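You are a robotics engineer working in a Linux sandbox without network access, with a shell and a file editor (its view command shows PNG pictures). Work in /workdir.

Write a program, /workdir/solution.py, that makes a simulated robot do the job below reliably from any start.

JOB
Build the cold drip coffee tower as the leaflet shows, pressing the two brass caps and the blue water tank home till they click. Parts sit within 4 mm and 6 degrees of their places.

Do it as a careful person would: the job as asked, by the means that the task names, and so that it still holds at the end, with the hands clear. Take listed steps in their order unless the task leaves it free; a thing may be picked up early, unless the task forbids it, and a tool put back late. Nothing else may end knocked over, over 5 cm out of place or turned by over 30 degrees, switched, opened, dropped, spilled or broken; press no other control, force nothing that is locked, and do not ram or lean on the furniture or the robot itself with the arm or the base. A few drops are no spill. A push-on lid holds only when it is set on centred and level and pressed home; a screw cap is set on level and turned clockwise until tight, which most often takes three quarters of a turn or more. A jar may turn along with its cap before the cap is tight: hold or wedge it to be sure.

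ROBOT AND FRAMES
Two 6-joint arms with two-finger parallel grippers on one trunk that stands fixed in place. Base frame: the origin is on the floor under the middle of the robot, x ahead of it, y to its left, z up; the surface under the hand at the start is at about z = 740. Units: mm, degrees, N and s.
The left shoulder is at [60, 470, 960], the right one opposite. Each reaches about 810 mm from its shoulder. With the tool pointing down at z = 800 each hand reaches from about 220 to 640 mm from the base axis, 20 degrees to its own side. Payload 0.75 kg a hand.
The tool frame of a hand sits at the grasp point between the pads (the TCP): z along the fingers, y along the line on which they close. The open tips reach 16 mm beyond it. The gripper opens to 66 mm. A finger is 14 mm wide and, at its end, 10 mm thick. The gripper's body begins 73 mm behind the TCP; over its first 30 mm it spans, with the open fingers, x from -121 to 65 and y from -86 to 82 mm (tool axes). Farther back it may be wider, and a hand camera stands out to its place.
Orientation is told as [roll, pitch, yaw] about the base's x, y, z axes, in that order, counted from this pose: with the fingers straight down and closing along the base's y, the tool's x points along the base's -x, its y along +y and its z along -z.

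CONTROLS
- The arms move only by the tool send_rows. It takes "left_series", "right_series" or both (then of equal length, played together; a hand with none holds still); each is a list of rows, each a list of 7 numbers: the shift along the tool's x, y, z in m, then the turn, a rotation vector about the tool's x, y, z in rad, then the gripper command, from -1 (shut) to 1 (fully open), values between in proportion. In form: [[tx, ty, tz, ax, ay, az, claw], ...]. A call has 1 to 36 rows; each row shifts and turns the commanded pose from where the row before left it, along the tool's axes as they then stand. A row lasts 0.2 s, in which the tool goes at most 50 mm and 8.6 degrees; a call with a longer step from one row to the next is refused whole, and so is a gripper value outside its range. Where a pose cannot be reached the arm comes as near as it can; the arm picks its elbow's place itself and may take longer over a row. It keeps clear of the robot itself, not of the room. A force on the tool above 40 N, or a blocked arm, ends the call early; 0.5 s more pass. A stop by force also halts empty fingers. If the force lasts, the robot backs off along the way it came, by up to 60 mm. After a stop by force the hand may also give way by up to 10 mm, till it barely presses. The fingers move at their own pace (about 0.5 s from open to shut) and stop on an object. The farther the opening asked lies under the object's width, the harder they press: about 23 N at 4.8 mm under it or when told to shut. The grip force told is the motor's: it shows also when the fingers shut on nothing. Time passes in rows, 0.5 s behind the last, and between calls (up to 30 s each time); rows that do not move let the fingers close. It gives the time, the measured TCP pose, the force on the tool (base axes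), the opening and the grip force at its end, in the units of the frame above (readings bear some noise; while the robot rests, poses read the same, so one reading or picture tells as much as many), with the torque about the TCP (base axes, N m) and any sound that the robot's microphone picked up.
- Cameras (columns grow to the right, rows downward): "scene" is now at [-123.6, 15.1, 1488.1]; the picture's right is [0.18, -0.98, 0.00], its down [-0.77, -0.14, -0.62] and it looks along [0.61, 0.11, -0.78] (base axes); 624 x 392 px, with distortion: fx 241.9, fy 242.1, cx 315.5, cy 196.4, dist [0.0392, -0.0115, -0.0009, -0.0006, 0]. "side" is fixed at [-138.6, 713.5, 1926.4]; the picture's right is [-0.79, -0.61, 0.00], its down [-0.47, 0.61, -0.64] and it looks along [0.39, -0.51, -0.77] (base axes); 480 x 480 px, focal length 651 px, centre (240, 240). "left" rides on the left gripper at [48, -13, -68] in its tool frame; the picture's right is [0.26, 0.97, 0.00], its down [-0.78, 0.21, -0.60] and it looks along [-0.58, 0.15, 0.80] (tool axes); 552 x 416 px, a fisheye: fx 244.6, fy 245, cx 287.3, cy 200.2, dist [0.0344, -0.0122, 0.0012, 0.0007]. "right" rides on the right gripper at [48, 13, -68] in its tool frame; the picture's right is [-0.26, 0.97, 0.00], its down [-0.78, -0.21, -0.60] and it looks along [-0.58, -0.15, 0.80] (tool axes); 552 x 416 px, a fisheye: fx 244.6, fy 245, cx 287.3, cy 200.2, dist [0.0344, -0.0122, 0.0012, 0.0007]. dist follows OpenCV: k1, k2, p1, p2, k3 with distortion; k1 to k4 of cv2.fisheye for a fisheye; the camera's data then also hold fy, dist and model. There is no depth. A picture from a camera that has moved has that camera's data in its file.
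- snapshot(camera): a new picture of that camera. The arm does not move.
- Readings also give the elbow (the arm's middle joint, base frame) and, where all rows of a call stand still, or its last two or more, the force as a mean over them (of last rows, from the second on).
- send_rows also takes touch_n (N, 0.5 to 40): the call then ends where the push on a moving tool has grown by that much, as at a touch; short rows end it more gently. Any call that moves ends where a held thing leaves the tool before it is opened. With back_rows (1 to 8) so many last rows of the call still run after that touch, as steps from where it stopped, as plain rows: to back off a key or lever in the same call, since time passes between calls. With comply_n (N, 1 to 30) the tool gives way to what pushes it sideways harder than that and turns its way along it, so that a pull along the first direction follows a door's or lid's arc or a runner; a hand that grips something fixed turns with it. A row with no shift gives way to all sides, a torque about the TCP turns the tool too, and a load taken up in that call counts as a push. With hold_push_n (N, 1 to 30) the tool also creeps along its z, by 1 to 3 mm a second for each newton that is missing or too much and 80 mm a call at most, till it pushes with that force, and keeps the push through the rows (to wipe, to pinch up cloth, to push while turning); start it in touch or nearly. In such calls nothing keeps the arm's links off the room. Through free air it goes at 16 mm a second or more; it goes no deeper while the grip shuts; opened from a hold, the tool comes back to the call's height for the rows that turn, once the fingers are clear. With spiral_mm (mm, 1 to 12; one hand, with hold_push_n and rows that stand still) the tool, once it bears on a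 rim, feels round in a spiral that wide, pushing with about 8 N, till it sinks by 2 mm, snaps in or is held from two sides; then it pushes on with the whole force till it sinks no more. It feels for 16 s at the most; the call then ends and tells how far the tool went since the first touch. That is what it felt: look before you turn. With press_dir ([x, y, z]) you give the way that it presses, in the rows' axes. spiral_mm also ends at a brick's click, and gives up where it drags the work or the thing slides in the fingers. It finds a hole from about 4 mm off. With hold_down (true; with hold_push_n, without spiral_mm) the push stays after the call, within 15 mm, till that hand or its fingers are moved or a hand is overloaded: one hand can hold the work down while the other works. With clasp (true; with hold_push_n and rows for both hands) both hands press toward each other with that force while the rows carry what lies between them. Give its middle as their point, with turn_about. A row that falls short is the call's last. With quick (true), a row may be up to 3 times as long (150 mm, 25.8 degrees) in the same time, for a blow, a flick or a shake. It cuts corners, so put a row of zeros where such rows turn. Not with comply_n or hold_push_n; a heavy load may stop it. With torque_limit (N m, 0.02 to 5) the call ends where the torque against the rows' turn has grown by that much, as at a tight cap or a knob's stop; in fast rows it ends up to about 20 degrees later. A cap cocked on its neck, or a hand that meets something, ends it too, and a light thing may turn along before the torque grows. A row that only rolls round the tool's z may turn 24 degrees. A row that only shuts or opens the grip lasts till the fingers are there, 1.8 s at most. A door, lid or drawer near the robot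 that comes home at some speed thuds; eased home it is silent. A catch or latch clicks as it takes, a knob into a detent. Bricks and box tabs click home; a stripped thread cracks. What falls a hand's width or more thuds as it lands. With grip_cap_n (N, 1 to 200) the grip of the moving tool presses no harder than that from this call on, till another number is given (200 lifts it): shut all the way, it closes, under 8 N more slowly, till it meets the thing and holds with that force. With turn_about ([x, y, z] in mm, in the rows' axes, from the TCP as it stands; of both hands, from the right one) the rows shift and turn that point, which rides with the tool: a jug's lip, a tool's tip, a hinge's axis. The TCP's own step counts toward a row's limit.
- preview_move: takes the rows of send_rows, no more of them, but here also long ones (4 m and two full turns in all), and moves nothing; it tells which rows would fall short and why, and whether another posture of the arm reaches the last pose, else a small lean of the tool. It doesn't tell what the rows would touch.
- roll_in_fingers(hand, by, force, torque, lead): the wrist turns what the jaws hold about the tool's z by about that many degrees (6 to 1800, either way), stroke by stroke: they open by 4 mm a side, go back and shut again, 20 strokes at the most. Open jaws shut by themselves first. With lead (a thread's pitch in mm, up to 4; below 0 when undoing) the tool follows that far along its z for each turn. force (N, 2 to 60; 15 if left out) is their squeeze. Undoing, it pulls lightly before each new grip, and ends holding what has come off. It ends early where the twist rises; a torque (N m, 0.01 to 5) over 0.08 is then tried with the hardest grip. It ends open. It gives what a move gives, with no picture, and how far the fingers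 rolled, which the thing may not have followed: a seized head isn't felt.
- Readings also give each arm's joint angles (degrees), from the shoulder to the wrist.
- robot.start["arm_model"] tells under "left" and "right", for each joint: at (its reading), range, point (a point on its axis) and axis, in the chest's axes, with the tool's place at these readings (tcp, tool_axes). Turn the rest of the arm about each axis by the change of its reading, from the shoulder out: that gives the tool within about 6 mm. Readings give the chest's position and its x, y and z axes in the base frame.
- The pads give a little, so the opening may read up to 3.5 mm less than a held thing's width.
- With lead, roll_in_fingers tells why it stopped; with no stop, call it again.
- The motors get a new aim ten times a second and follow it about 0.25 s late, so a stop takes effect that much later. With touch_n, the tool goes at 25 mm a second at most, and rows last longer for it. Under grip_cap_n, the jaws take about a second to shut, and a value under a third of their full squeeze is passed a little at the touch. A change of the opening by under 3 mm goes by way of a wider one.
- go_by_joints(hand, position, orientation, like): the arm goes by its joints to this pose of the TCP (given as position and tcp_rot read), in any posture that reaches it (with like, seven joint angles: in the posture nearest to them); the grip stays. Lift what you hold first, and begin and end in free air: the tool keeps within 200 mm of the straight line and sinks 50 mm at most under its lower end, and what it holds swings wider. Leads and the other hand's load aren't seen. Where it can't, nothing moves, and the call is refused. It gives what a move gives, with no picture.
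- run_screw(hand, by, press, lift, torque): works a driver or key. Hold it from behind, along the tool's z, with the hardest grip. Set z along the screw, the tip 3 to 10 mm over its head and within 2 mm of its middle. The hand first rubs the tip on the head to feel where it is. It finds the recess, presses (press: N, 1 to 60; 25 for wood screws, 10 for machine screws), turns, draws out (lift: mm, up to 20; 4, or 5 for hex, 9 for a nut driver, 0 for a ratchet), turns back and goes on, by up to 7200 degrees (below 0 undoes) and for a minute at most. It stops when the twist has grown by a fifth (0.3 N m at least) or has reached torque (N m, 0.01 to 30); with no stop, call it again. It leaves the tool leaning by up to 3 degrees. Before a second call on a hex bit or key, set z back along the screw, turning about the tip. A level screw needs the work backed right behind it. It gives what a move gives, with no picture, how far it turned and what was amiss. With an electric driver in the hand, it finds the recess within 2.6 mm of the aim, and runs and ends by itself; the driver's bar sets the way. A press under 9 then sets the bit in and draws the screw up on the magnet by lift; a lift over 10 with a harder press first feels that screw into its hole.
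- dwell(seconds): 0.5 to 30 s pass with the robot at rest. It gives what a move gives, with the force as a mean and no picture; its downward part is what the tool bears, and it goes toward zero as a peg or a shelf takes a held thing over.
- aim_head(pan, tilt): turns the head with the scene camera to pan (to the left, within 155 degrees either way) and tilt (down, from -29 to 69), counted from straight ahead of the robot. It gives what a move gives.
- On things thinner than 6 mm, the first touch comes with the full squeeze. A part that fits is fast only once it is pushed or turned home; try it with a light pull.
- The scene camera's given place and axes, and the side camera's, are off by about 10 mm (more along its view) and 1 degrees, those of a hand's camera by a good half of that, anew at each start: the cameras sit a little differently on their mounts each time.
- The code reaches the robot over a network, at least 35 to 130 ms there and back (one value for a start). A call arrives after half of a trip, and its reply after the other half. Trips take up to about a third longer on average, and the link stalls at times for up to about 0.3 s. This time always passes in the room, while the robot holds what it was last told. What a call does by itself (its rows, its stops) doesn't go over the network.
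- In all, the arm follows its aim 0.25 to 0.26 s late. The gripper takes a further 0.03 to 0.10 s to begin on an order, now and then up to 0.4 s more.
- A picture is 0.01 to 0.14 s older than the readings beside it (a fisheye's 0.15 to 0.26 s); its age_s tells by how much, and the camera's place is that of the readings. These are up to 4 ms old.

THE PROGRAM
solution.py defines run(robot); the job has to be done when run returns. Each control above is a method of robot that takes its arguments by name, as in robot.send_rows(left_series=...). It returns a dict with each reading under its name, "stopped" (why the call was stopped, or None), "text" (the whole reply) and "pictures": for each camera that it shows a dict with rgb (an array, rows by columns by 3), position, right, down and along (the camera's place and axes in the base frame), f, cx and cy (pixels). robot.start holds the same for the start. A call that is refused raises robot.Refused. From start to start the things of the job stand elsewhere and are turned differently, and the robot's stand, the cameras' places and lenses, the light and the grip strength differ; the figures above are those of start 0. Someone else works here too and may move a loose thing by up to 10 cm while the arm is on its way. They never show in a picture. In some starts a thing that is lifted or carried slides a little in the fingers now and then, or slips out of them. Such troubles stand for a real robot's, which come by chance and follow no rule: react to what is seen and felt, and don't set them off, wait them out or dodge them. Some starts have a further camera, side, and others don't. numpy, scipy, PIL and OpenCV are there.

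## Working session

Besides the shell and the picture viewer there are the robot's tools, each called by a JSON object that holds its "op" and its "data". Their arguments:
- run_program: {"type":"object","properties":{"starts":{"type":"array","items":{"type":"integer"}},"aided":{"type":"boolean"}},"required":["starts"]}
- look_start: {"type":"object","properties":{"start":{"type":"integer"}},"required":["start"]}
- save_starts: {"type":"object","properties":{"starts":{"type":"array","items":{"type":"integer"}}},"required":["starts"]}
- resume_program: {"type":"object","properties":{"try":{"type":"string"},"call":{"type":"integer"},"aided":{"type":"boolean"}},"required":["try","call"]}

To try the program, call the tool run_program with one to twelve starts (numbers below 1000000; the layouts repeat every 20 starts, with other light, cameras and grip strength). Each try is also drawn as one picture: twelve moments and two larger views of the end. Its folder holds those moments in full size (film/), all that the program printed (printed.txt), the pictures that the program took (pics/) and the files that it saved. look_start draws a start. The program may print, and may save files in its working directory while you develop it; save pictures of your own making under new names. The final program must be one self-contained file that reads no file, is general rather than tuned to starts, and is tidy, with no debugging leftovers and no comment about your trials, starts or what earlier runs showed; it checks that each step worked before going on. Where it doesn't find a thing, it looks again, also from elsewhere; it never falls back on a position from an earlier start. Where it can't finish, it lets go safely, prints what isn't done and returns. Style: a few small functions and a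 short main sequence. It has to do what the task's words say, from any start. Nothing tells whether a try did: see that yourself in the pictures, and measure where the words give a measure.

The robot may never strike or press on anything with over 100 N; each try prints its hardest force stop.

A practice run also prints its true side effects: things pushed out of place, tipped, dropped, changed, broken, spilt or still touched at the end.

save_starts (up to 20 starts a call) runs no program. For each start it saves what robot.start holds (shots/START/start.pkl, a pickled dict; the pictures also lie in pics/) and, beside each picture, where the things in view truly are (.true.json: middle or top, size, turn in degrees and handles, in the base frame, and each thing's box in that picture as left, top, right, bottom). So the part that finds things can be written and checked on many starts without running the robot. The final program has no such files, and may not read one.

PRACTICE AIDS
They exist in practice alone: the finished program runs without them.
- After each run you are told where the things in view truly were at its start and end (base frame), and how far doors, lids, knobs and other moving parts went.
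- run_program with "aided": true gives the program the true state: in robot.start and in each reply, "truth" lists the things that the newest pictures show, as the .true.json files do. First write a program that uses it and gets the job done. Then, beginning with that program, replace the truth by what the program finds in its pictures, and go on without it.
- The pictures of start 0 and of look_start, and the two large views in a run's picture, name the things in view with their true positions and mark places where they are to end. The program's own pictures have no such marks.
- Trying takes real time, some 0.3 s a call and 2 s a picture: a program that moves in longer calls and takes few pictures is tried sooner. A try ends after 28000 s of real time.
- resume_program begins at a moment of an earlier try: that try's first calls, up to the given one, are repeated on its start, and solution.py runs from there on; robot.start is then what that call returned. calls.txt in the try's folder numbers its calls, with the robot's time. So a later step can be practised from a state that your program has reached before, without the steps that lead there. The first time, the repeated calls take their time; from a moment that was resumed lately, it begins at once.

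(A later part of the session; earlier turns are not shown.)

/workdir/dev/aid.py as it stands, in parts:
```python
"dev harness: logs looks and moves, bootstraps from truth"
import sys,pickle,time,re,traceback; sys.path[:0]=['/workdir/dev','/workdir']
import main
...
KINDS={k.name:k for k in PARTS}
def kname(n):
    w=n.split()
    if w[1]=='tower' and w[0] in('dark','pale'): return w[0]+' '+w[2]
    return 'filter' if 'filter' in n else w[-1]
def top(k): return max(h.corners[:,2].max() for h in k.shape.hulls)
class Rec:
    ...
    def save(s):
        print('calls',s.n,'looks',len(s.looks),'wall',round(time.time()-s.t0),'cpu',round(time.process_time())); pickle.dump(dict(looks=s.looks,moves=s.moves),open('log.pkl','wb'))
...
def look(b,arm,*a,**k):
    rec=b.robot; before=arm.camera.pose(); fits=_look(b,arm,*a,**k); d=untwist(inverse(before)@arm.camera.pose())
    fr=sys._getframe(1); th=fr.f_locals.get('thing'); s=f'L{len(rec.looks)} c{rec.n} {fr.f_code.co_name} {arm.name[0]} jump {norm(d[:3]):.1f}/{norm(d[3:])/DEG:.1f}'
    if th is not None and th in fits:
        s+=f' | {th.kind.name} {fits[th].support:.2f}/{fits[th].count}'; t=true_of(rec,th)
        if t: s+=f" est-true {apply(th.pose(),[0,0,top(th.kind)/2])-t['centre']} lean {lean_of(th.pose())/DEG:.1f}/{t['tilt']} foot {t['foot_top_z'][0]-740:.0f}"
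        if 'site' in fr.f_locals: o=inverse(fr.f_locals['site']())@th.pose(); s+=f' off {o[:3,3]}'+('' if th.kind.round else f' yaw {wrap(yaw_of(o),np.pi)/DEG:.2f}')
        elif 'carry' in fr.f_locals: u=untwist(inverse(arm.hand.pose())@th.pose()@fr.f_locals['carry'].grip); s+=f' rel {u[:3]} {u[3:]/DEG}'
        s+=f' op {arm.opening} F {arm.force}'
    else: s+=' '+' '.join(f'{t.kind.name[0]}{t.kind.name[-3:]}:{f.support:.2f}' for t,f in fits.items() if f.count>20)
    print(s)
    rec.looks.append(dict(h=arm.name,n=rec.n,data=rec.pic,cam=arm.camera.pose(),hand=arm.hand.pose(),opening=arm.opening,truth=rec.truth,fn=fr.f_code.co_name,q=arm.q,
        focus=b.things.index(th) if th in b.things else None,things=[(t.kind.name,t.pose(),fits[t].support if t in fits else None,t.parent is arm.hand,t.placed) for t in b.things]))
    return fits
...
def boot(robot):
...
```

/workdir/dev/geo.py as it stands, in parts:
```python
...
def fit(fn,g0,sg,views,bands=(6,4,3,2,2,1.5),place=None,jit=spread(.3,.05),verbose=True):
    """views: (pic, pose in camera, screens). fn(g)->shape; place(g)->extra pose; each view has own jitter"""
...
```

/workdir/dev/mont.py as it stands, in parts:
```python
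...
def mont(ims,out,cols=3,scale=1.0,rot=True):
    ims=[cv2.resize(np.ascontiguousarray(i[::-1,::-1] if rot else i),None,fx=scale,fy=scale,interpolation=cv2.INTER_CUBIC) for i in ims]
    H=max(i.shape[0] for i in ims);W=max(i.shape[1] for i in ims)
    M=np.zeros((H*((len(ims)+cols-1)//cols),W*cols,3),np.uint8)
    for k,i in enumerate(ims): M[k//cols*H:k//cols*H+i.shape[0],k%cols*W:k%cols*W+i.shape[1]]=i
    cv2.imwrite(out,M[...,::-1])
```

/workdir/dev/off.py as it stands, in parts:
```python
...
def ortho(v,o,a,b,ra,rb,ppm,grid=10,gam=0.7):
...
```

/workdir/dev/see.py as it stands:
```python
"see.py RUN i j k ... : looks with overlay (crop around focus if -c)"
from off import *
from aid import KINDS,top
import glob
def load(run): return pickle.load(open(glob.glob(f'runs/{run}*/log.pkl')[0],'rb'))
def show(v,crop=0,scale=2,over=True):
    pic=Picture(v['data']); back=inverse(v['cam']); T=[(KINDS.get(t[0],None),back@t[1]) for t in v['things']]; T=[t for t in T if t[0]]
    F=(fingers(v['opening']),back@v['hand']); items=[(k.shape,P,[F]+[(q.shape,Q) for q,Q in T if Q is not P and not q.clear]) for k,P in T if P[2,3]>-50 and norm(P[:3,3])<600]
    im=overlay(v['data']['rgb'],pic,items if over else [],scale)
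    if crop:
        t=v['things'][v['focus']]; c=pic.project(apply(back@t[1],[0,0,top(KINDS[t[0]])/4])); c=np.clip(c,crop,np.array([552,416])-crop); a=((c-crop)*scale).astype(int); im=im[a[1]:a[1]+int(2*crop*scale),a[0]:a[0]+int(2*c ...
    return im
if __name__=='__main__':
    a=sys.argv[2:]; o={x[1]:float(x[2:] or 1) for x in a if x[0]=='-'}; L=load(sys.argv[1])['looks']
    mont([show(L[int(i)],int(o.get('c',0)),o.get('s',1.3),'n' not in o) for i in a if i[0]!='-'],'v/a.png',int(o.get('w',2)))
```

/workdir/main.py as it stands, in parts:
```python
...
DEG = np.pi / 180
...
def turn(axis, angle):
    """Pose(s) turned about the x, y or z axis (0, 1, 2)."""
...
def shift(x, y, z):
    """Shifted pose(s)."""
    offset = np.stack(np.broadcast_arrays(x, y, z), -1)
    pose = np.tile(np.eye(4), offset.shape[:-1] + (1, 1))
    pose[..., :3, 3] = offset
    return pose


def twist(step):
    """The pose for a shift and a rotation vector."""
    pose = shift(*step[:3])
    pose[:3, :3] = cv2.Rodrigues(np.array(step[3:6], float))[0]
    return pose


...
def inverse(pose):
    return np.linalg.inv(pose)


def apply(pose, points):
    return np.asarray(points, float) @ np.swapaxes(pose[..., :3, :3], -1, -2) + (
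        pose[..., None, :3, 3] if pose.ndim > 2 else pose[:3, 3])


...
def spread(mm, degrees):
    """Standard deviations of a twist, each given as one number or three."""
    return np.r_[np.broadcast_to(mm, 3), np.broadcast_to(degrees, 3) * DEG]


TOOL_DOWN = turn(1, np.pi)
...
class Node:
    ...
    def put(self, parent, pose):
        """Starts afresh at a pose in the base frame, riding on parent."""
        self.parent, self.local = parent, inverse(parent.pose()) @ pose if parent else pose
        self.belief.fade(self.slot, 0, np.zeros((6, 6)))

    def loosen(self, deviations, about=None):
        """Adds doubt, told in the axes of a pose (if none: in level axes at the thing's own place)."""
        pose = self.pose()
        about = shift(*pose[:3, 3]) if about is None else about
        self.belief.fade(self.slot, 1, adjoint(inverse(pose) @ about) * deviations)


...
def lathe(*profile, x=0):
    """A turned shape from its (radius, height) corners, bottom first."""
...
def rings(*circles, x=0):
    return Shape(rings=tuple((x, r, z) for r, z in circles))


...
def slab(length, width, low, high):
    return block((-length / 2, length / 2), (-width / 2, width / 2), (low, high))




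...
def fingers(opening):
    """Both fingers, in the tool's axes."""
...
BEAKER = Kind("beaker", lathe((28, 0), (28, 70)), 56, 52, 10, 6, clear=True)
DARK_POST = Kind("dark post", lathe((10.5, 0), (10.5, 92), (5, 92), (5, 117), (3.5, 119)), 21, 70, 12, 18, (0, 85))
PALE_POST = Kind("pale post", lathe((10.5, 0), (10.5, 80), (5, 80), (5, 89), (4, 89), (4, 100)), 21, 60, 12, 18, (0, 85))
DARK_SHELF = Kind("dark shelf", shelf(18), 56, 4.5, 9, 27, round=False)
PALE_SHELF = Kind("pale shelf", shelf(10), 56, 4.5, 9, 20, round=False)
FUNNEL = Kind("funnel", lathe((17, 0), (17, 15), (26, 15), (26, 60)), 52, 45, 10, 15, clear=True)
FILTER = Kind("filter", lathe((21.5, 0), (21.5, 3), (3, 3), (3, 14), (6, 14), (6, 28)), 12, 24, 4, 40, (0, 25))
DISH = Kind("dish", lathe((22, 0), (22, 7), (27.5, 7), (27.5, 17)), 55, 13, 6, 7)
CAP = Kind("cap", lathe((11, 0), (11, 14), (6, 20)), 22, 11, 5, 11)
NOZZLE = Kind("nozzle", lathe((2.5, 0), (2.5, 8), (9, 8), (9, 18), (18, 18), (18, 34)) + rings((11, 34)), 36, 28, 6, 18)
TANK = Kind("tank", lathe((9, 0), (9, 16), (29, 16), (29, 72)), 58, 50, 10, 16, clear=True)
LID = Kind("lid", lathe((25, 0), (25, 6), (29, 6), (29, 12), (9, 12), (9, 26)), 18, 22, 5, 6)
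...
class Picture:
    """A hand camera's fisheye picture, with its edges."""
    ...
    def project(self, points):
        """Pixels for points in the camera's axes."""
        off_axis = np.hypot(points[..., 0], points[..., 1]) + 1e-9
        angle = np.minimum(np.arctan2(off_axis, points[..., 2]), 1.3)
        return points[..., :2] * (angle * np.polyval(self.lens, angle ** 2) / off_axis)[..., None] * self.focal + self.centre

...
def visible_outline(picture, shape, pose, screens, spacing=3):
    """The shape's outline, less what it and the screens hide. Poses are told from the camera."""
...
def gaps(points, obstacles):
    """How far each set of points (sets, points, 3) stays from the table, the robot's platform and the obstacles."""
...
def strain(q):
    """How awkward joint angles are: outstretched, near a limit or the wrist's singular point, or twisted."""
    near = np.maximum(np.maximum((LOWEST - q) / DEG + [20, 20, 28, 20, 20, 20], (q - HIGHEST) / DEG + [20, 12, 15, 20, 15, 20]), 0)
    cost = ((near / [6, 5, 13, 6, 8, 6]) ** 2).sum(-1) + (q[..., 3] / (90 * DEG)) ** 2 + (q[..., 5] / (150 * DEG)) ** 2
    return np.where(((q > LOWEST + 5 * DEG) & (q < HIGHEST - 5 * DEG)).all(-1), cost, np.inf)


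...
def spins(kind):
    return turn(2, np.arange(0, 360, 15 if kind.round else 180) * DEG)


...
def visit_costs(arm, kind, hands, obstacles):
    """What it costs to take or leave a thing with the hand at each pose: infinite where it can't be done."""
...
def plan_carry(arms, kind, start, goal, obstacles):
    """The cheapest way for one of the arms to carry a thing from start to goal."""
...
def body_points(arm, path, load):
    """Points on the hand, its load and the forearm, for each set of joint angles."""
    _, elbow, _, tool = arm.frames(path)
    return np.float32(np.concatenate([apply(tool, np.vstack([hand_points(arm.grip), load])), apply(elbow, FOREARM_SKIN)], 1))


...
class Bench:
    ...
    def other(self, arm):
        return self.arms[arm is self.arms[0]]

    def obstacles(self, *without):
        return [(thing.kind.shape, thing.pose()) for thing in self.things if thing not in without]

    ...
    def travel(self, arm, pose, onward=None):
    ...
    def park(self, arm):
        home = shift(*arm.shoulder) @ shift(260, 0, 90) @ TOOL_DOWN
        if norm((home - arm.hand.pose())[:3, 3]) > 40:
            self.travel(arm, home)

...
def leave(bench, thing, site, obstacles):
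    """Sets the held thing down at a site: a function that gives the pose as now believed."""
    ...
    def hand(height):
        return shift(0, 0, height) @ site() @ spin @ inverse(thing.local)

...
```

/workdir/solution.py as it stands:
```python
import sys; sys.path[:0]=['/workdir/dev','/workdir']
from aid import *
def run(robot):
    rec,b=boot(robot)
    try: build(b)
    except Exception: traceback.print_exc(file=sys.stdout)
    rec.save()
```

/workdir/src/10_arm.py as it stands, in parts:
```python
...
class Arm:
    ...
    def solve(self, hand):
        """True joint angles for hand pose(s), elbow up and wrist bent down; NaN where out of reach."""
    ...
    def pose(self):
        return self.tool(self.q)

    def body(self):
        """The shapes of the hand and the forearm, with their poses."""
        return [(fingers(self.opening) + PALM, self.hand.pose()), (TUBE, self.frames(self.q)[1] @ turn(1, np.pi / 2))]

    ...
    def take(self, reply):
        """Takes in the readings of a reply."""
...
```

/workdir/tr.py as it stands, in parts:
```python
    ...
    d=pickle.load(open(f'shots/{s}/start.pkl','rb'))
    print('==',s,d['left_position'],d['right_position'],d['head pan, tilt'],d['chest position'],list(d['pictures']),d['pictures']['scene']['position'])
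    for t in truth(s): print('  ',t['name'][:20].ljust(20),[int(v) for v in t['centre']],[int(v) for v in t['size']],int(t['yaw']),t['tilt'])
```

View /workdir/v/a.png

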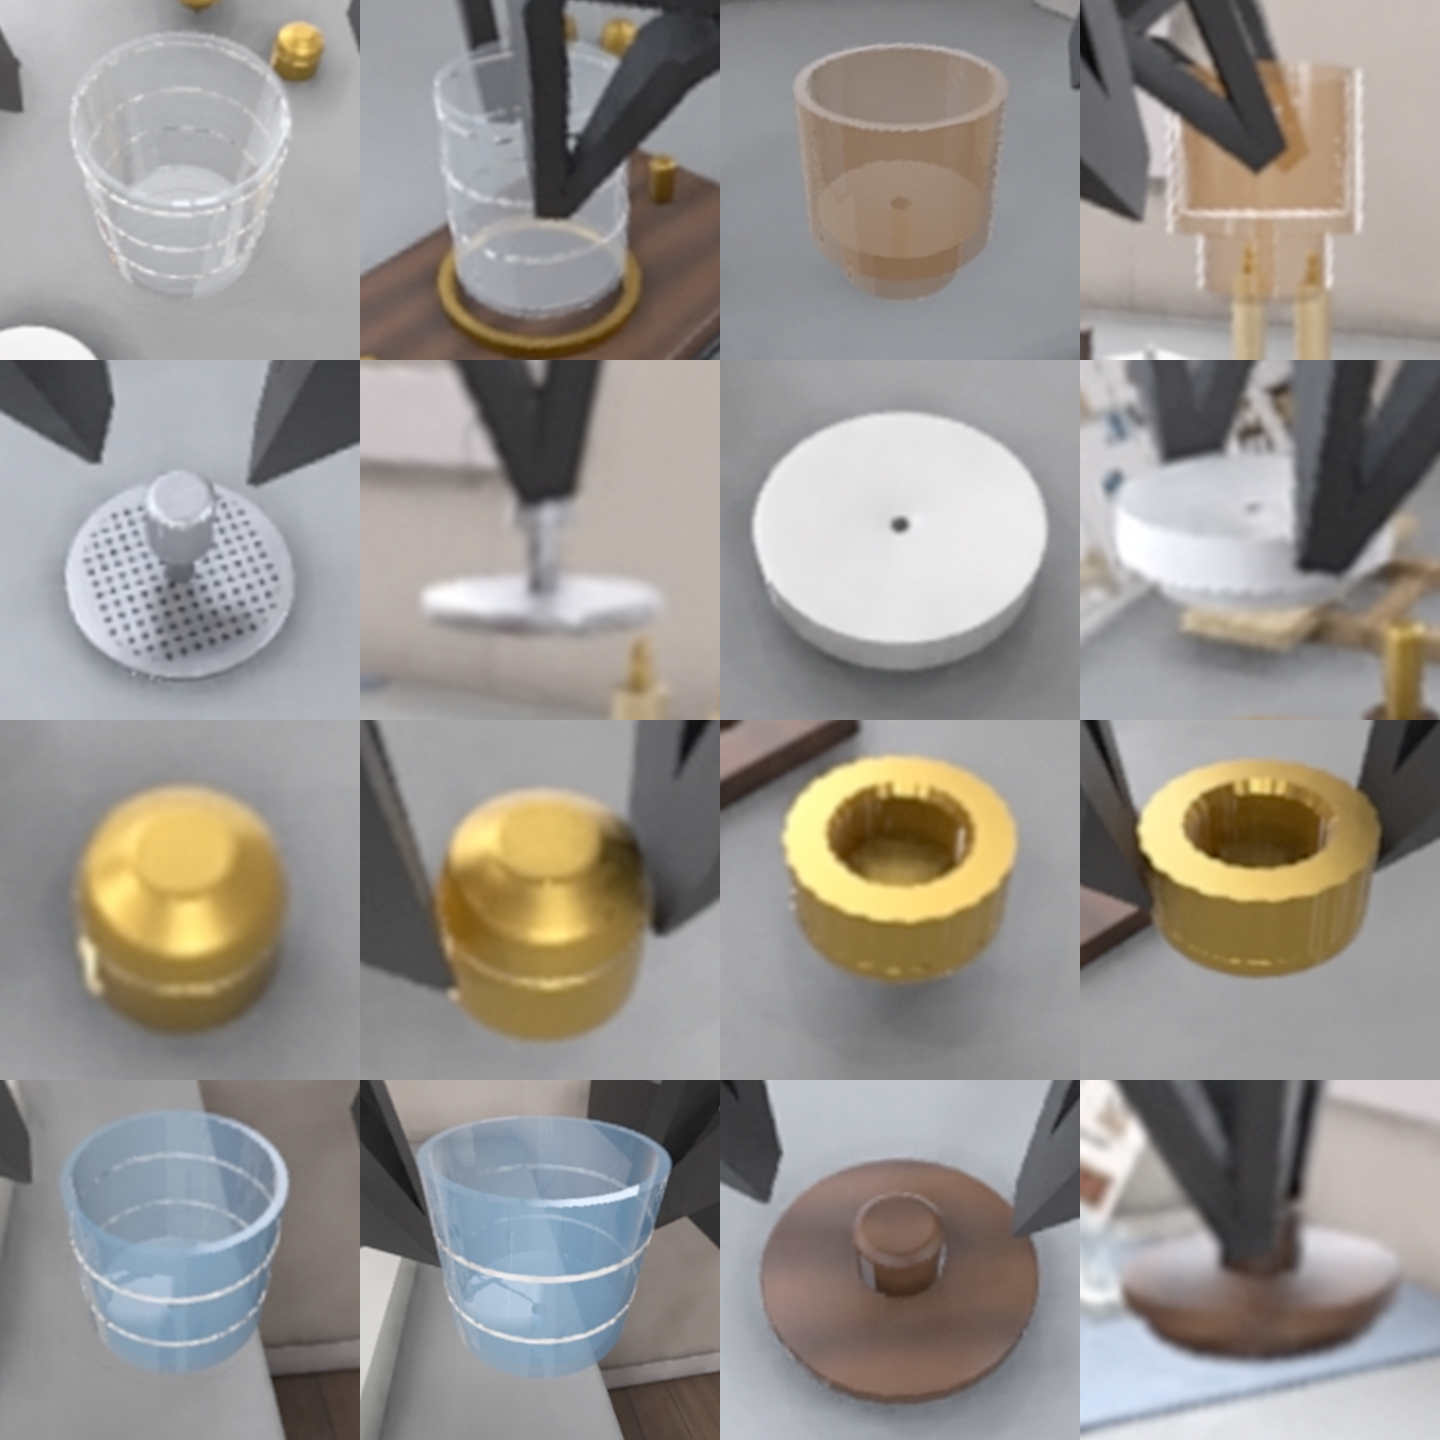

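```bash
cd /workdir; cat > dev/s_photo.py <<'EOF'
import sys; sys.path[:0]=['/workdir/dev','/workdir']
from aid import *
def run(robot):
    rec,b=boot(robot)
    kinds=[BEAKER,FUNNEL,TANK,DARK_POST,PALE_POST,PALE_SHELF] if rec.start['left_position'][0]>0 and len([t for t in rec.start['truth'] if 'base' in t['name'] and t['centre'][0]<400]) else [FILTER,DISH,CAP,NOZZLE,LID,DARK_SHELF]
    for kind in kinds:
      try:
        thing=[t for t in b.things if t.kind is kind][0]; home=thing.pose().copy(); obs=b.obstacles(thing)
        goal=shift(400,0,930)@turn(2,0 if kind.round else .7); carry=plan_carry(b.arms,kind,home,goal,obs); arm=carry.arm; w=b.other(arm); b.park(w); take(b,thing,carry)
        thing.put(arm.hand,arm.hand.pose()@inverse(carry.grip)); thing.loosen(spread(1,.5))
        c=visit_costs(arm,kind,goal@spins(kind)@inverse(thing.local),obs); b.travel(arm,goal@spins(kind)[c.argmin()]@inverse(thing.local)); b.look(arm); w.grip=66
        for dip in(25,5,-15):
            m=apply(thing.pose(),[0,0,top(kind)/2.5]); turns,spans=np.array(list(product(np.arange(-180,180,8)*DEG,(125,140,160,190)))).T
            hands=shift(*m)@turn(2,turns)@turn(1,dip*DEG)@shift(-spans,0,0)@turn(1,-72*DEG)@TOOL_DOWN@shift(*-w.camera.local[:3,3])
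            cost=strain(w.solve(hands))+spans/10+3*np.cos(turns-np.arctan2(*(m-arm.camera.pose()[:3,3])[1::-1]))**2; ok=np.flatnonzero(np.isfinite(cost))
            g=gaps(body_points(w,w.solve(hands[ok]),np.zeros((0,3))),b.obstacles()+arm.body()); cost[ok]+=np.where(g>14,0,np.inf)
            if np.isfinite(cost.min()): b.travel(w,hands[cost.argmin()]); b.look(w)
        b.park(w); leave(b,thing,lambda:home,obs)
      except Exception: traceback.print_exc(file=sys.stdout); break
    rec.save(); print('\n'*3+'.'*3000)
EOF
cp dev/s_photo.py solution.py
```

```text
(no output)
```

{"op": "run_program", "data": {"starts": [41,8], "aided": true}}

```text
start 41: the program ran to its end; ended at 389 s after 161 calls; force stops 0; side effects: tower long0 is still touched; picture: runs/017_start41/film.png
truly, at the start (base frame, mm): coffee tower base middle [369.0, 48.0, 759.0], turned -89.0 degrees; dark tower post middle [684.0, 284.0, 811.0], turned -115.0 degrees; pale tower post middle [635.0, 179.0, 802.0], turned -115.0 degrees; dark tower post middle [660.0, 232.0, 811.0], turned -115.0 degrees; pale tower post middle [611.0, 127.0, 802.0], turned -115.0 degrees; dark tower shelf middle [472.0, -329.0, 758.0], turned -85.0 degrees; pale tower shelf middle [561.0, -321.0, 758.0], turned -85.0 degrees; small glass beaker middle [395.0, -154.0, 775.0], turned -90.0 degrees; amber coffee funnel middle [586.0, 22.0, 770.0], turned 172.0 degrees; steel filter disc middle [379.0, 245.0, 754.0], turned -4.0 degrees; white drip dish middle [314.0, -152.0, 748.0], turned -92.0 degrees; brass drip nozzle middle [502.0, -97.0, 757.0], turned 140.0 degrees; wooden tank lid middle [482.0, 254.0, 753.0], turned 80.0 degrees; brass post cap middle [530.0, 79.0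, 750.0], turned 172.0 degrees; brass post cap middle [493.0, -153.0, 750.0], turned 77.0 degrees; blue water tank middle [287.0, -288.0, 776.0], turned -41.0 degrees
truly, at the end (base frame, mm): coffee tower base middle [369.0, 48.0, 759.0], turned -89.0 degrees; dark tower post middle [680.0, 289.0, 845.0], turned -114.0 degrees; pale tower post middle [633.0, 179.0, 802.0], turned -114.0 degrees; dark tower post middle [657.0, 233.0, 811.0], turned -114.0 degrees; pale tower post middle [610.0, 126.0, 802.0], turned -114.0 degrees; dark tower shelf middle [472.0, -329.0, 758.0], turned -85.0 degrees; pale tower shelf middle [561.0, -321.0, 758.0], turned -85.0 degrees; small glass beaker middle [389.0, -93.0, 768.0], turned -23.0 degrees; amber coffee funnel middle [588.0, 21.0, 770.0], turned 171.0 degrees; steel filter disc middle [379.0, 245.0, 754.0], turned -4.0 degrees; white drip dish middle [314.0, -152.0, 748.0], turned -92.0 degrees; brass drip nozzle middle [502.0, -97.0, 757.0], turned 140.0 degrees; wooden tank lid middle [482.0, 254.0, 753.0], turned 80.0 degrees; brass post cap middle [530.0, 79.0, 750.0], turned 172.0 degrees; brass post cap middle [493.0, -153.0, 750.0], turned 77.0 degrees; blue water tank middle [287.0, -287.0, 776.0], turned -117.0 degrees
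................................................................................................................................................................................................................................................................................................................................................................................................................................................................................................................................................................................................................................................................................................................................................................................................................................................................................................................................................................................................................................................................................................................................................................................................................................................................................................................................................................................................................................................................................................................................................................................................................................................................................................................................................................................................................................................................................................................................................................................................................................................................................................................................................................................................................................................................................................................................................................................................................................................................................................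...................................................................................................

start 8: the program ran to its end; ended at 332 s after 133 calls; force stops 0; side effects: tower cap0 is still touched; picture: runs/017_start8/film.png
truly, at the start (base frame, mm): coffee tower base middle [420.0, -103.0, 759.0], turned 82.0 degrees; dark tower post middle [616.0, 314.0, 811.0], turned -74.0 degrees; pale tower post middle [648.0, 202.0, 802.0], turned -74.0 degrees; dark tower post middle [632.0, 258.0, 811.0], turned -74.0 degrees; pale tower post middle [663.0, 146.0, 802.0], turned -74.0 degrees; dark tower shelf middle [485.0, -367.0, 758.0], turned -96.0 degrees; pale tower shelf middle [575.0, -376.0, 758.0], turned -96.0 degrees; small glass beaker middle [365.0, 147.0, 775.0], turned 152.0 degrees; amber coffee funnel middle [397.0, 331.0, 770.0], turned 145.0 degrees; steel filter disc middle [377.0, 55.0, 754.0], turned 123.0 degrees; white drip dish middle [465.0, 206.0, 748.0], turned -13.0 degrees; brass drip nozzle middle [309.0, -119.0, 757.0], turned 59.0 degrees; wooden tank lid middle [561.0, 46.0, 753.0], turned 178.0 degrees; brass post cap middle [341.0, -488.0, 750.0], turned -37.0 degrees; brass post cap middle [564.0, -28.0, 750.0], turned 150.0 degrees; blue water tank middle [291.0, -296.0, 776.0], turned -40.0 degrees
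truly, at the end (base frame, mm): coffee tower base middle [420.0, -103.0, 759.0], turned 82.0 degrees; dark tower post middle [616.0, 314.0, 811.0], turned -74.0 degrees; pale tower post middle [648.0, 202.0, 802.0], turned -74.0 degrees; dark tower post middle [632.0, 258.0, 811.0], turned -74.0 degrees; pale tower post middle [663.0, 146.0, 802.0], turned -74.0 degrees; dark tower shelf middle [485.0, -367.0, 758.0], turned -96.0 degrees; pale tower shelf middle [575.0, -376.0, 758.0], turned -96.0 degrees; small glass beaker middle [365.0, 147.0, 775.0], turned 152.0 degrees; amber coffee funnel middle [397.0, 331.0, 770.0], turned 145.0 degrees; steel filter disc middle [375.0, 56.0, 754.0], turned 122.0 degrees; white drip dish middle [464.0, 208.0, 748.0], turned -13.0 degrees; brass drip nozzle middle [309.0, -119.0, 757.0], turned 59.0 degrees; wooden tank lid middle [561.0, 46.0, 753.0], turned 178.0 degrees; brass post cap middle [344.0, -487.0, 777.0], turned -157.0 degrees; brass post cap middle [564.0, -28.0, 750.0], turned 150.0 degrees; blue water tank middle [291.0, -296.0, 776.0], turned -40.0 degrees
.............................................................................................................................................................................................................................................................................................................................................................................................................................................................................................................................................................................................................................................................................................................................................................................................................................................................................................................................................................................................................................................................................................................................................................................................................................................................................................................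......................................................................................................................................................................................................................................................................................................................................................................................................................................................................................................................................................................................................................................................................................................................................................................................................................................................................................................................................................................................................................................................................................................................................................................................................................................................................................
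```

```bash
cd /workdir; for r in 017_start41 017_start8; do grep -E " run |Trouble|TEXT|STOP|beaker" runs/$r/printed.txt | sed 's/ F \[.*//; s/est-true/e/; s/jump //; s/ rel .*//' | cut -c1-130; done
```

```text
L8 c22 take r 2.2/0.7 | beaker -0.01/215 e [ 19.5 -49.    0. ] lean 0.0/0 foot 0
L9 c24 take r 0.1/0.0 | beaker 0.07/204 e [ 19.5 -49.    0. ] lean 0.0/0 foot 0
L10 c26 take r 2.3/0.4 | beaker 0.12/252 e [  4.5 -65.    0. ] lean 0.0/0 foot 0
L11 c29 take r 1.0/0.1 | beaker 0.19/173 e [-10.6 -37.9  24.5] lean 0.6/70 foot -5
L12 c31 run r 1.3/0.2 | beaker 0.15/178 e [  1.1 118.6 195.8] lean 0.3/90 foot -5
L13 c33 run l 3.3/0.6 | beaker 0.11/138 e [  1.1 118.6 195.8] lean 0.3/90 foot -5
L14 c35 run l 0.9/0.5 | beaker 0.07/180 e [  1.1 118.6 195.8] lean 0.3/90 foot -5
L15 c37 run l 0.2/0.0 | beaker 0.04/239 e [  1.1 118.6 195.8] lean 0.3/90 foot -5
L16 c42 leave r 4.4/0.2 | beaker 0.12/189 e [ -7.6 -34.8  25.1] lean 0.6/90 foot -5 off [-1.  -4.4 18.1] op 0.2
L17 c43 leave l 4.0/0.2 | beaker 0.09/105 e [ -7.6 -34.8  25.1] lean 0.6/90 foot -5 off [-1.  -4.4 18.1] op 66.1
L18 c45 leave r 1.0/0.1 | beaker 0.04/189 e [ -2.  -36.1  29.9] lean 0.4/90 foot -5 off [-0.1  1.5 22.9] op 0.2
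L19 c46 leave l 0.8/0.1 | beaker 0.16/106 e [ -2.  -36.1  29.9] lean 0.4/90 foot -5 off [-0.1  1.5 22.9] op 66.1
L20 c48 leave r 0.4/0.0 | beaker 0.04/201 e [ -4.5 -35.5  29.8] lean 0.1/90 foot -5 off [-0.5 -1.  22.7] op 0.2
L21 c49 leave l 0.2/0.1 | beaker 0.15/105 e [ -4.5 -35.5  29.7] lean 0.1/90 foot -5 off [-0.6 -1.  22.7] op 66.1
L22 c51 leave l 0.3/0.0 | beaker 0.17/98 e [ -3.5 -36.1  20.3] lean 0.5/90 foot -5 off [-0.2  1.2 12.2] op 66.1
L23 c53 leave l 0.2/0.0 | beaker 0.17/102 e [ -0.4 -39.2  18.3] lean 1.5/90 foot -4 off [-0.4  6.9 11.3] op 66.1
L24 c56 leave l 0.2/0.1 | beaker 0.13/125 e [ 12.1 -58.4  19.5] lean 1.8/90 foot -12 off [-3.4  6.5 12.4] op 66.1
L25 c57 leave r 2.2/0.5 | beaker 0.05/209 e [ 12.1 -58.4  19.5] lean 1.8/90 foot -12 off [-3.4  6.5 12.4] op 65.7
L30 c69 run l 2.0/0.6 | funnel 0.67/293 e [ 4.4 -1.2 -0.9] lean 0.4/1 foot 186
L31 c71 run r 6.0/0.5 | funnel 0.61/160 e [ 3.6  0.2 -0.8] lean 0.5/1 foot 187
L32 c73 run r 2.4/0.6 | funnel 0.36/161 e [ 3.5 -0.1 -1.2] lean 0.5/1 foot 188
L33 c76 run r 6.9/0.6 | funnel 0.64/228 e [ 4.3 -0.4 -4.7] lean 0.6/1 foot 191
L46 c104 run r 1.9/0.5 | tank 0.80/276 e [0.6 1.4 1.3] lean 0.1/1 foot 188
L47 c106 run l 0.4/0.2 | tank 0.70/123 e [0.1 0.5 0.6] lean 0.2/1 foot 188
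L48 c109 run l 4.4/0.5 | tank 0.57/163 e [-0.4  1.1  2.1] lean 0.3/1 foot 188
L49 c111 run l 2.1/0.2 | tank 0.50/253 e [-0.6  1.2  2.3] lean 0.4/1 foot 188
L68 c151 run l 0.9/0.2 | dark post 0.71/331 e [0.7 0.9 1.6] lean 0.8/1 foot 182
L69 c153 run r 2.4/0.3 | dark post 0.74/131 e [1.4 1.  1.2] lean 1.0/1 foot 183
L70 c155 run r 2.1/0.6 | dark post 0.82/137 e [1.6 1.4 1.1] lean 1.1/1 foot 182
L71 c157 run r 2.7/0.2 | dark post 0.90/104 e [1.6 1.2 1.9] lean 1.0/1 foot 181
    raise Trouble("there is no place to look from")
main.Trouble: there is no place to look from
L14 c35 run r 1.3/0.2 | filter 0.80/204 e [-1.6  2.7 -0.4] lean 0.5/1 foot 185
L15 c37 run l 1.1/0.7 | filter 0.58/103 e [-2.   3.   1.2] lean 0.5/1 foot 186
L16 c40 run l 5.2/1.7 | filter 0.49/175 e [-1.9  3.9 -1.5] lean 0.5/1 foot 189
L17 c42 run l 2.2/0.6 | filter 0.53/175 e [-1.9  3.5 -2.2] lean 0.5/1 foot 190
L36 c80 run l 2.0/0.5 | dish 0.80/191 e [ 0.8  0.9 -0.8] lean 0.3/0 foot 191
L37 c82 run r 3.3/0.9 | dish 0.74/94 e [ 1.3  2.  -0. ] lean 0.4/1 foot 190
L38 c84 run r 2.3/0.5 | dish 0.65/176 e [ 0.8  2.9 -1.1] lean 0.4/1 foot 191
L39 c87 run r 1.3/0.1 | dish 0.58/258 e [0.8 2.7 0.8] lean 0.5/1 foot 188
L55 c121 run r 1.8/0.2 | cap 0.55/125 e [-0.6  0.3 -0.4] lean 0.2/0 foot 195
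L56 c123 run l 1.8/0.4 | cap 0.44/42 e [-0.7 -0.3 -0.4] lean 0.1/0 foot 195
L57 c126 run l 1.2/0.2 | cap 0.31/53 e [-0.7 -0.3  0.6] lean 0.1/0 foot 194
L58 c129 run l 2.4/0.4 | cap 0.60/76 e [-0.5 -0.2  1.3] lean 0.1/0 foot 193
    raise Trouble("there is no place to look from")
main.Trouble: there is no place to look from
```

```bash
cd /workdir; cat > dev/grid.py <<'EOF'
"grid.py RUN:i[:name] ... side ortho with mm grid"
from see import *
ims=[]; o={x[1]:float(x[2:] or 1) for x in sys.argv[1:] if x[0]=='-'}
for a in [x for x in sys.argv[1:] if x[0]!='-']:
    r,i,*n=a.split(':'); v=load(r)['looks'][int(i)]; T=[t for t in v['things'] if t[0]==n[0].replace('_',' ')] if n else [v['things'][v['focus']]]
    t=min(T,key=lambda t:norm(t[1][:3,3]-v['cam'][:3,3])); k=KINDS[t[0]]; P=t[1]; d=P[:3,3]-v['cam'][:3,3]; e=np.cross(d,P[:3,2]); e/=norm(e); R=max(top(k)/2+6,k.width/2+6,20)
    print(a,k.name,'eye',apply(inverse(P),v['cam'][:3,3])); ims.append(ortho(v,P[:3,3],e,-P[:3,2],(-R,R),(-top(k)/2-R,-top(k)/2+R),o.get('p',470)/2/R,5))
mont(ims,'v/a.png',int(o.get('w',3)),rot=False)
EOF
python3 dev/grid.py 017_start41:33 017_start41:49 017_start41:71 017_start8:17 017_start8:39 017_start8:58 016_start1:199 016_start1:225 016_start1:147:pale_post
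```

```text
017_start41:33 funnel eye [ 92.3  99.4 -17.6]
017_start41:49 tank eye [-92.6 -97.5  -8.8]
017_start41:71 dark post eye [ 80.8 -88.7  19.6]
017_start8:17 filter eye [ 83.8  89.9 -24.5]
017_start8:39 dish eye [ -50.3 -110.6  -27.5]
017_start8:58 cap eye [-103.6  -69.1  -21.8]
016_start1:199 nozzle eye [255.5 -16.6 114.3]
016_start1:225 lid eye [-253.8    2.    90.4]
016_start1:147:pale_post pale post eye [ 176.7 -168.7  180.9]
```

View /workdir/v/a.png

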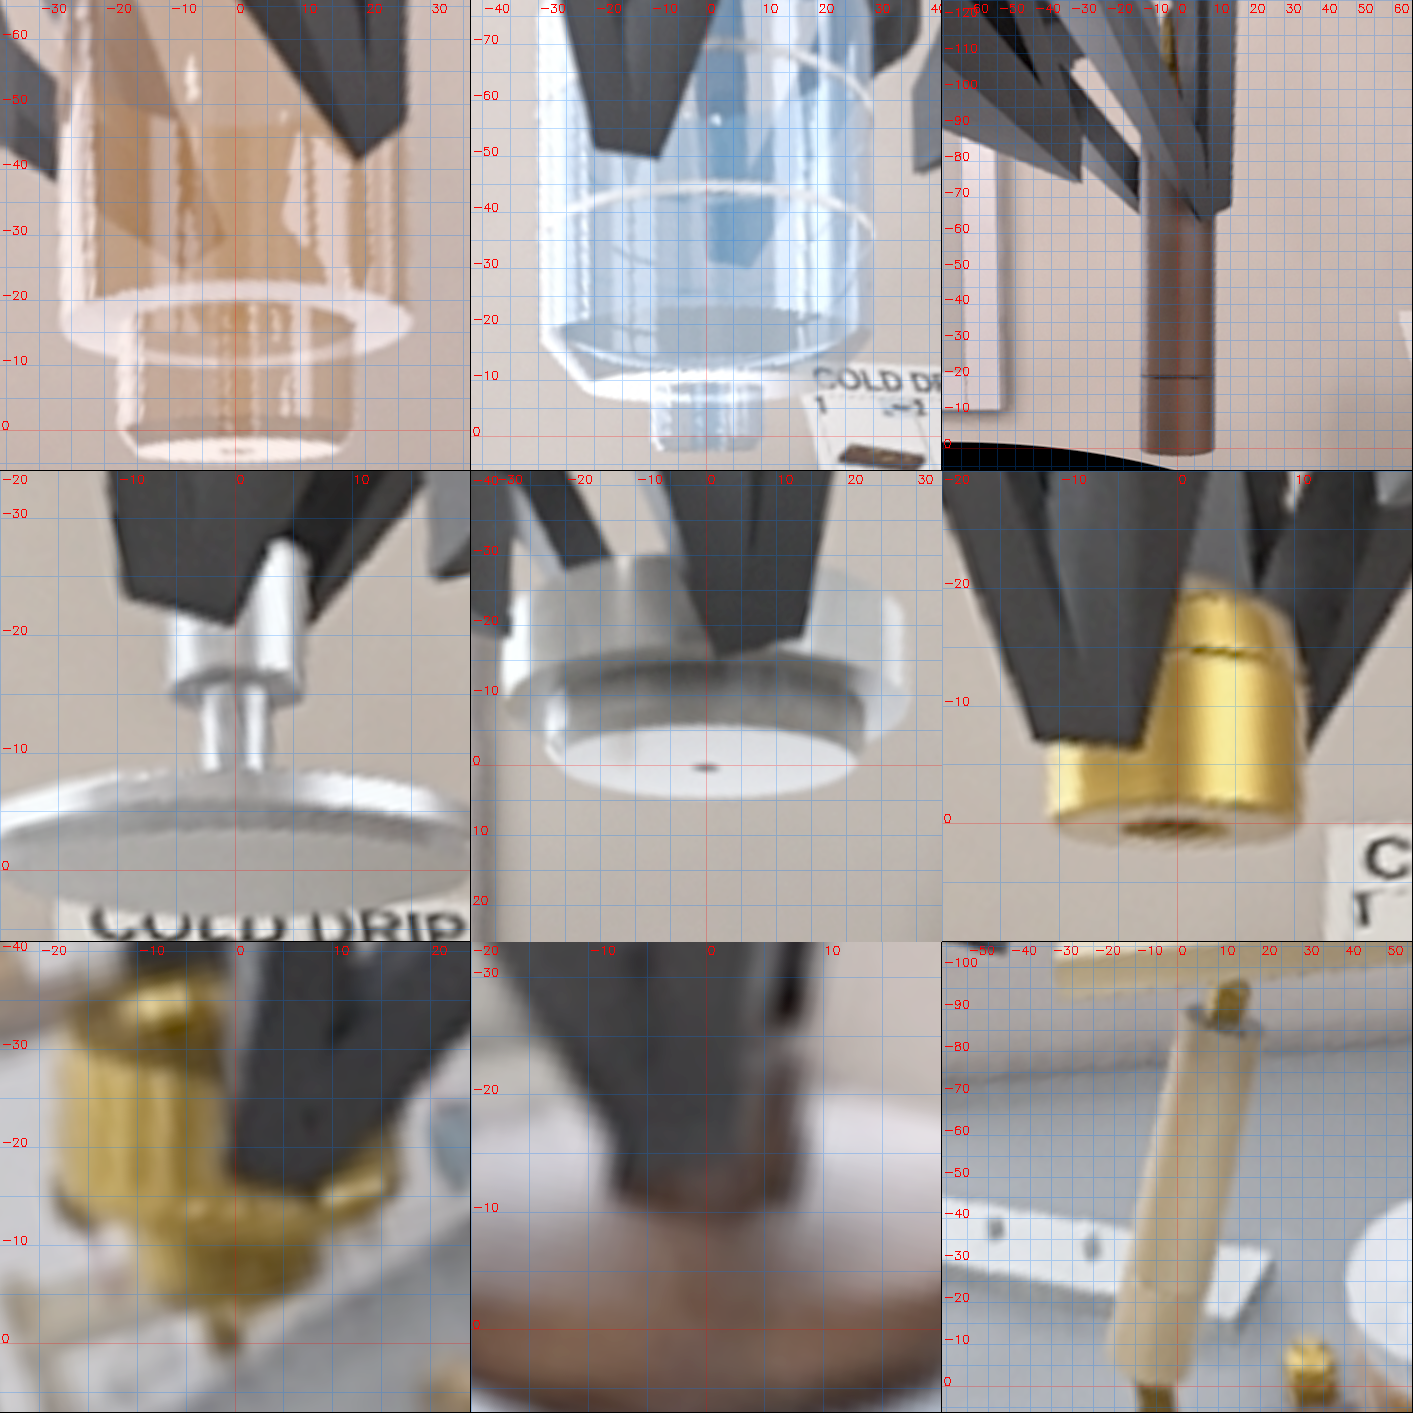

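```bash
cd /workdir; cat > dev/g3.py <<'EOF'
from see import *
from geo import fit
from aid import kname
RUNS=['014_start1','016_start1','017_start41','017_start8']+[a for a in sys.argv if a[0]=='0']
def views(k,maxd=240,limit=36):
    out=[]
    for r in RUNS:
        last={}
        for v in load(r)['looks']:
            back=inverse(v['cam'])
            for t in v['things']:
                if t[0]!=k.name or t[2] is None or t[2]<0.3: continue
                c=apply(t[1],[0,0,top(k)/2]); tr=[u for u in v['truth'] if kname(u['name'])==k.name and norm(u['centre']-c)<6 and u['tilt']<4]
                P=back@t[1]; key=(v['h'],tuple(np.round(inverse(P)[:3,3]/25)))
                if not tr or norm(c-v['cam'][:3,3])>maxd or key in last: continue
                last[key]=1; out.append((norm(c-v['cam'][:3,3])-100*(inverse(P)[2,3]<top(k)+30),v,t,P))
    out.sort(key=lambda e:e[0]); res=[]
    for _,v,t,P in out[:limit]:
        back=inverse(v['cam']); scr=[(fingers(v['opening']),back@v['hand'])]+[(KINDS[u[0]].shape,back@u[1]) for u in v['things'] if u is not t and u[0] in KINDS and not KINDS[u[0]].clear]
        if t[3]==False:
            for w in [u for u in v['things']]: pass
        res.append((Picture(v['data']),P,scr))
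    return res
M={
'funnel':(lambda g:lathe((g[0],0),(g[1],g[2]),(g[1],g[3]),(26,g[3]),(26,60))+rings((g[4],60)),[15,17.5,3,20,23],1.),
'tank':(lambda g:lathe((g[0],0),(g[0],g[1]),(g[2],g[1]),(29,g[3]),(29,72))+rings((g[4],72),(29.1,g[5]-g[7]),(29.1,g[5]+g[7]),(29.1,g[6]-g[7]),(29.1,g[6]+g[7])),[8.5,10.5,25,19,26,36,55,.6],[1,1,1,1,1,2,2,.2]),
'beaker':(lambda g:lathe((g[0],0),(g[1],70))+rings((g[2],70),*[(g[0]+(g[1]-g[0])*z/70+.1,z+s*g[6]) for z in g[3:6] for s in(-1,1)]),[27.5,28,25.5,22,40,54,.5],[1,.2,1,3,3,3,.2]),
'filter':(lambda g:lathe((21.5,0),(21.5,g[0]),(g[1],g[0]),(g[1],g[2]),(g[3],g[2]),(g[3],g[4]),(g[5],28)),[3,3,15,6,26.5,4.5],1.),
'dish':(lambda g:lathe((g[0],0),(g[1],g[2]),(g[1],g[3]),(27.5,g[3]),(27.5,17)),[20.5,22,2,7],1.),
'cap':(lambda g:lathe((11,0),(11,g[0]),(g[1],g[2]),(g[3],20)),[13,9,17,5],1.),
'nozzle':(lambda g:lathe((g[0],0),(g[0],g[1]),(g[2],g[1]),(g[2],g[3]),(g[4],g[3]),(g[4],34))+rings((g[5],34)),[2,8,9,18,17.7,11],[1,2,1,1,.5,1]),
'lid':(lambda g:lathe((g[0],0),(g[0],g[1]),(29,g[1]),(29,g[2]),(g[3],g[2]),(g[3],g[4]),(g[5],26)),[25,6,11,9,24,7],1.),
'dark post':(lambda g:lathe((g[0],0),(g[0],g[1]),(g[2],g[1]),(g[2],g[3]),(g[4],119)),[10.5,92,5,117,3.5],[.2,1,1,1,1]),
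'pale post':(lambda g:lathe((g[0],0),(g[0],g[1]),(g[2],g[1]),(g[2],g[3]),(g[4],g[3]),(g[4],g[5]),(g[6],100)),[10.5,80,5,89,4,98.5,3],[.2,1,1,1,1,1,1]),
'dark shelf':(lambda g:slab(180,56,0,9)+rings((g[0],9),x=g[1])+rings((g[0],9),x=-g[1])+rings((g[2],9)),[6,72,18],1.),
'pale shelf':(lambda g:slab(180,56,0,9)+rings((g[0],9),x=g[1])+rings((g[0],9),x=-g[1])+rings((g[2],9)),[6,72,10],1.),
'base':(lambda g:slab(200,110,0,g[0])+slab(g[1],g[2],g[0],g[3])+lathe((g[4],g[3]),(g[4],g[5]),(g[6],38),x=g[7])+lathe((g[4],g[3]),(g[4],g[5]),(g[6],38),x=-g[7])+rings((g[8],g[9]),(g[10],g[9]),(g[8],g[3]+.3)),[5,196,106,20,5,36,3.5,72,34,24,30],1.),
}
if __name__=='__main__':
  for n in [a.replace('_',' ') for a in sys.argv[1:] if a[0]!='0'] or M:
    fn,g0,sg=M[n]; V=views(KINDS[n],300 if n in('base',) or 'shelf' in n else 240); print(n,end=' '); g,U=fit(fn,np.array(g0,float),sg,V,bands=(5,4,3,2,2,1.5,1.5),jit=spread(1.5,1.0 if KINDS[n].round else .4))
    pickle.dump((g,[(v[1]@twist(u)) for v,u in zip(V,U)]),open(f'v/g_{n}.pkl','wb'))
EOF
python3 dev/g3.py funnel tank beaker filter dish cap nozzle & python3 dev/g3.py lid dark_post pale_post dark_shelf pale_shelf base; wait
```

```text
funnel 9 views, w 0.66 [15.8 17.8  2.7 17.7 22.6] +- [0.1 0.1 0.1 0.1 0.1]
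tank 13 views, w 0.65 [ 9.  11.5 23.2 19.  26.4 36.7 56.7  0. ] +- [0.1 0.1 0.1 0.1 0.  0.1 0.1 0. ]
beaker 36 views, w 0.58 [28.4 28.5 26.2 23.7 44.4 52.5  0. ] +- [0.1 0.1 0.1 0.1 0.1 0.1 0. ]
filter 18 views, w 0.66 [ 2.5  2.9 15.1  5.9 26.4  4.8] +- [0.1 0.  0.1 0.  0.1 0. ]
dish 23 views, w 0.84 [20.9 21.3  0.1  7. ] +- [0.1 0.1 0.1 0. ]
cap 26 views, w 0.61 [12.   9.6 16.3  4.7] +- [0.1 0.  0.  0. ]
nozzle 15 views, w 0.79 [ 1.8  8.7  9.5 18.6 17.6 11.3] +- [0.1 0.2 0.1 0.1 0.1 0.1]
lid 5 views, w 0.70 [23.3  7.2 12.1  8.4 23.9  7.3] +- [0.2 0.2 0.1 0.  0.2 0.1]
dark post 35 views, w 0.76 [ 10.3  91.8   4.7 116.8   3.5] +- [0.  0.1 0.  0.1 0.1]
pale post 36 views, w 0.76 [10.3 80.1  4.5 89.2  3.4 98.5  2.2] +- [0.  0.1 0.  0.1 0.  0.1 0.1]
dark shelf 25 views, w 0.72 [ 5.5 72.1 18.5] +- [0.  0.1 0. ]
pale shelf 18 views, w 0.80 [ 5.5 71.9 10.5] +- [0.1 0.1 0. ]
base 35 views, w 0.69 [  4.1 195.  105.3  19.8   4.4  37.1   4.4  71.8  33.9  26.7  30.3] +- [0.1 0.1 0.1 0.1 0.  0.2 0.1 0.1 0.  0.1 0. ]
```

```bash
cd /workdir; cat > dev/g4.py <<'EOF'
from g3 import *
def zo(pic,shape,P,scr,z,R,px=360):
    c=apply(P,[0,0,z]); f=c/norm(c); r=np.cross(f,P[:3,2]); r/=norm(r); d=np.cross(f,r); g=np.linspace(-R,R,px); A,B=np.meshgrid(g,g)
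    im=cv2.remap(pic.raw,np.float32(pic.project(c+A[...,None]*r+B[...,None]*d)),None,cv2.INTER_LANCZOS4); im=(255*(im/255)**.75).astype(np.uint8)
    p,_=visible_outline(pic,shape,P,scr,3.5); p=apply(P,p); p=p*(norm(c)/(p@f))[:,None]-c
    for x,y in zip(p@r,p@d): cv2.circle(im,(int((x+R)/2/R*(px-1)+.5),int((y+R)/2/R*(px-1)+.5)),1,(0,255,0),-1)
    return im
_i=Picture.__init__
def init(s,d): _i(s,d); s.raw=d['rgb']
Picture.__init__=init
ims=[]
for a in [a for a in sys.argv[1:] if a[0]!='0']:
    n,idx,*zr=a.split(':'); n=n.replace('_',' '); g,Ps=pickle.load(open(f'v/g_{n}.pkl','rb')); V=views(KINDS[n],300 if n in('base',) or 'shelf' in n else 240); k=KINDS[n]
    for i in map(int,idx.split(',')): ims.append(zo(V[i][0],M[n][0](g),Ps[i],V[i][2],float(zr[0]) if zr else top(k)/2,float(zr[1]) if zr else 1.2*max(norm(h.corners-[0,0,top(k)/2],axis=1).max() for h in k.shape.hulls)))
mont(ims,'v/a.png',4,rot=False)
EOF
python3 dev/g4.py funnel:0,4 tank:0,3 beaker:0,8,20 cap:0,9 nozzle:0,3 lid:0 pale_post:0,12:88:22 base:0,10:20:60
```

```text
(no output)
```

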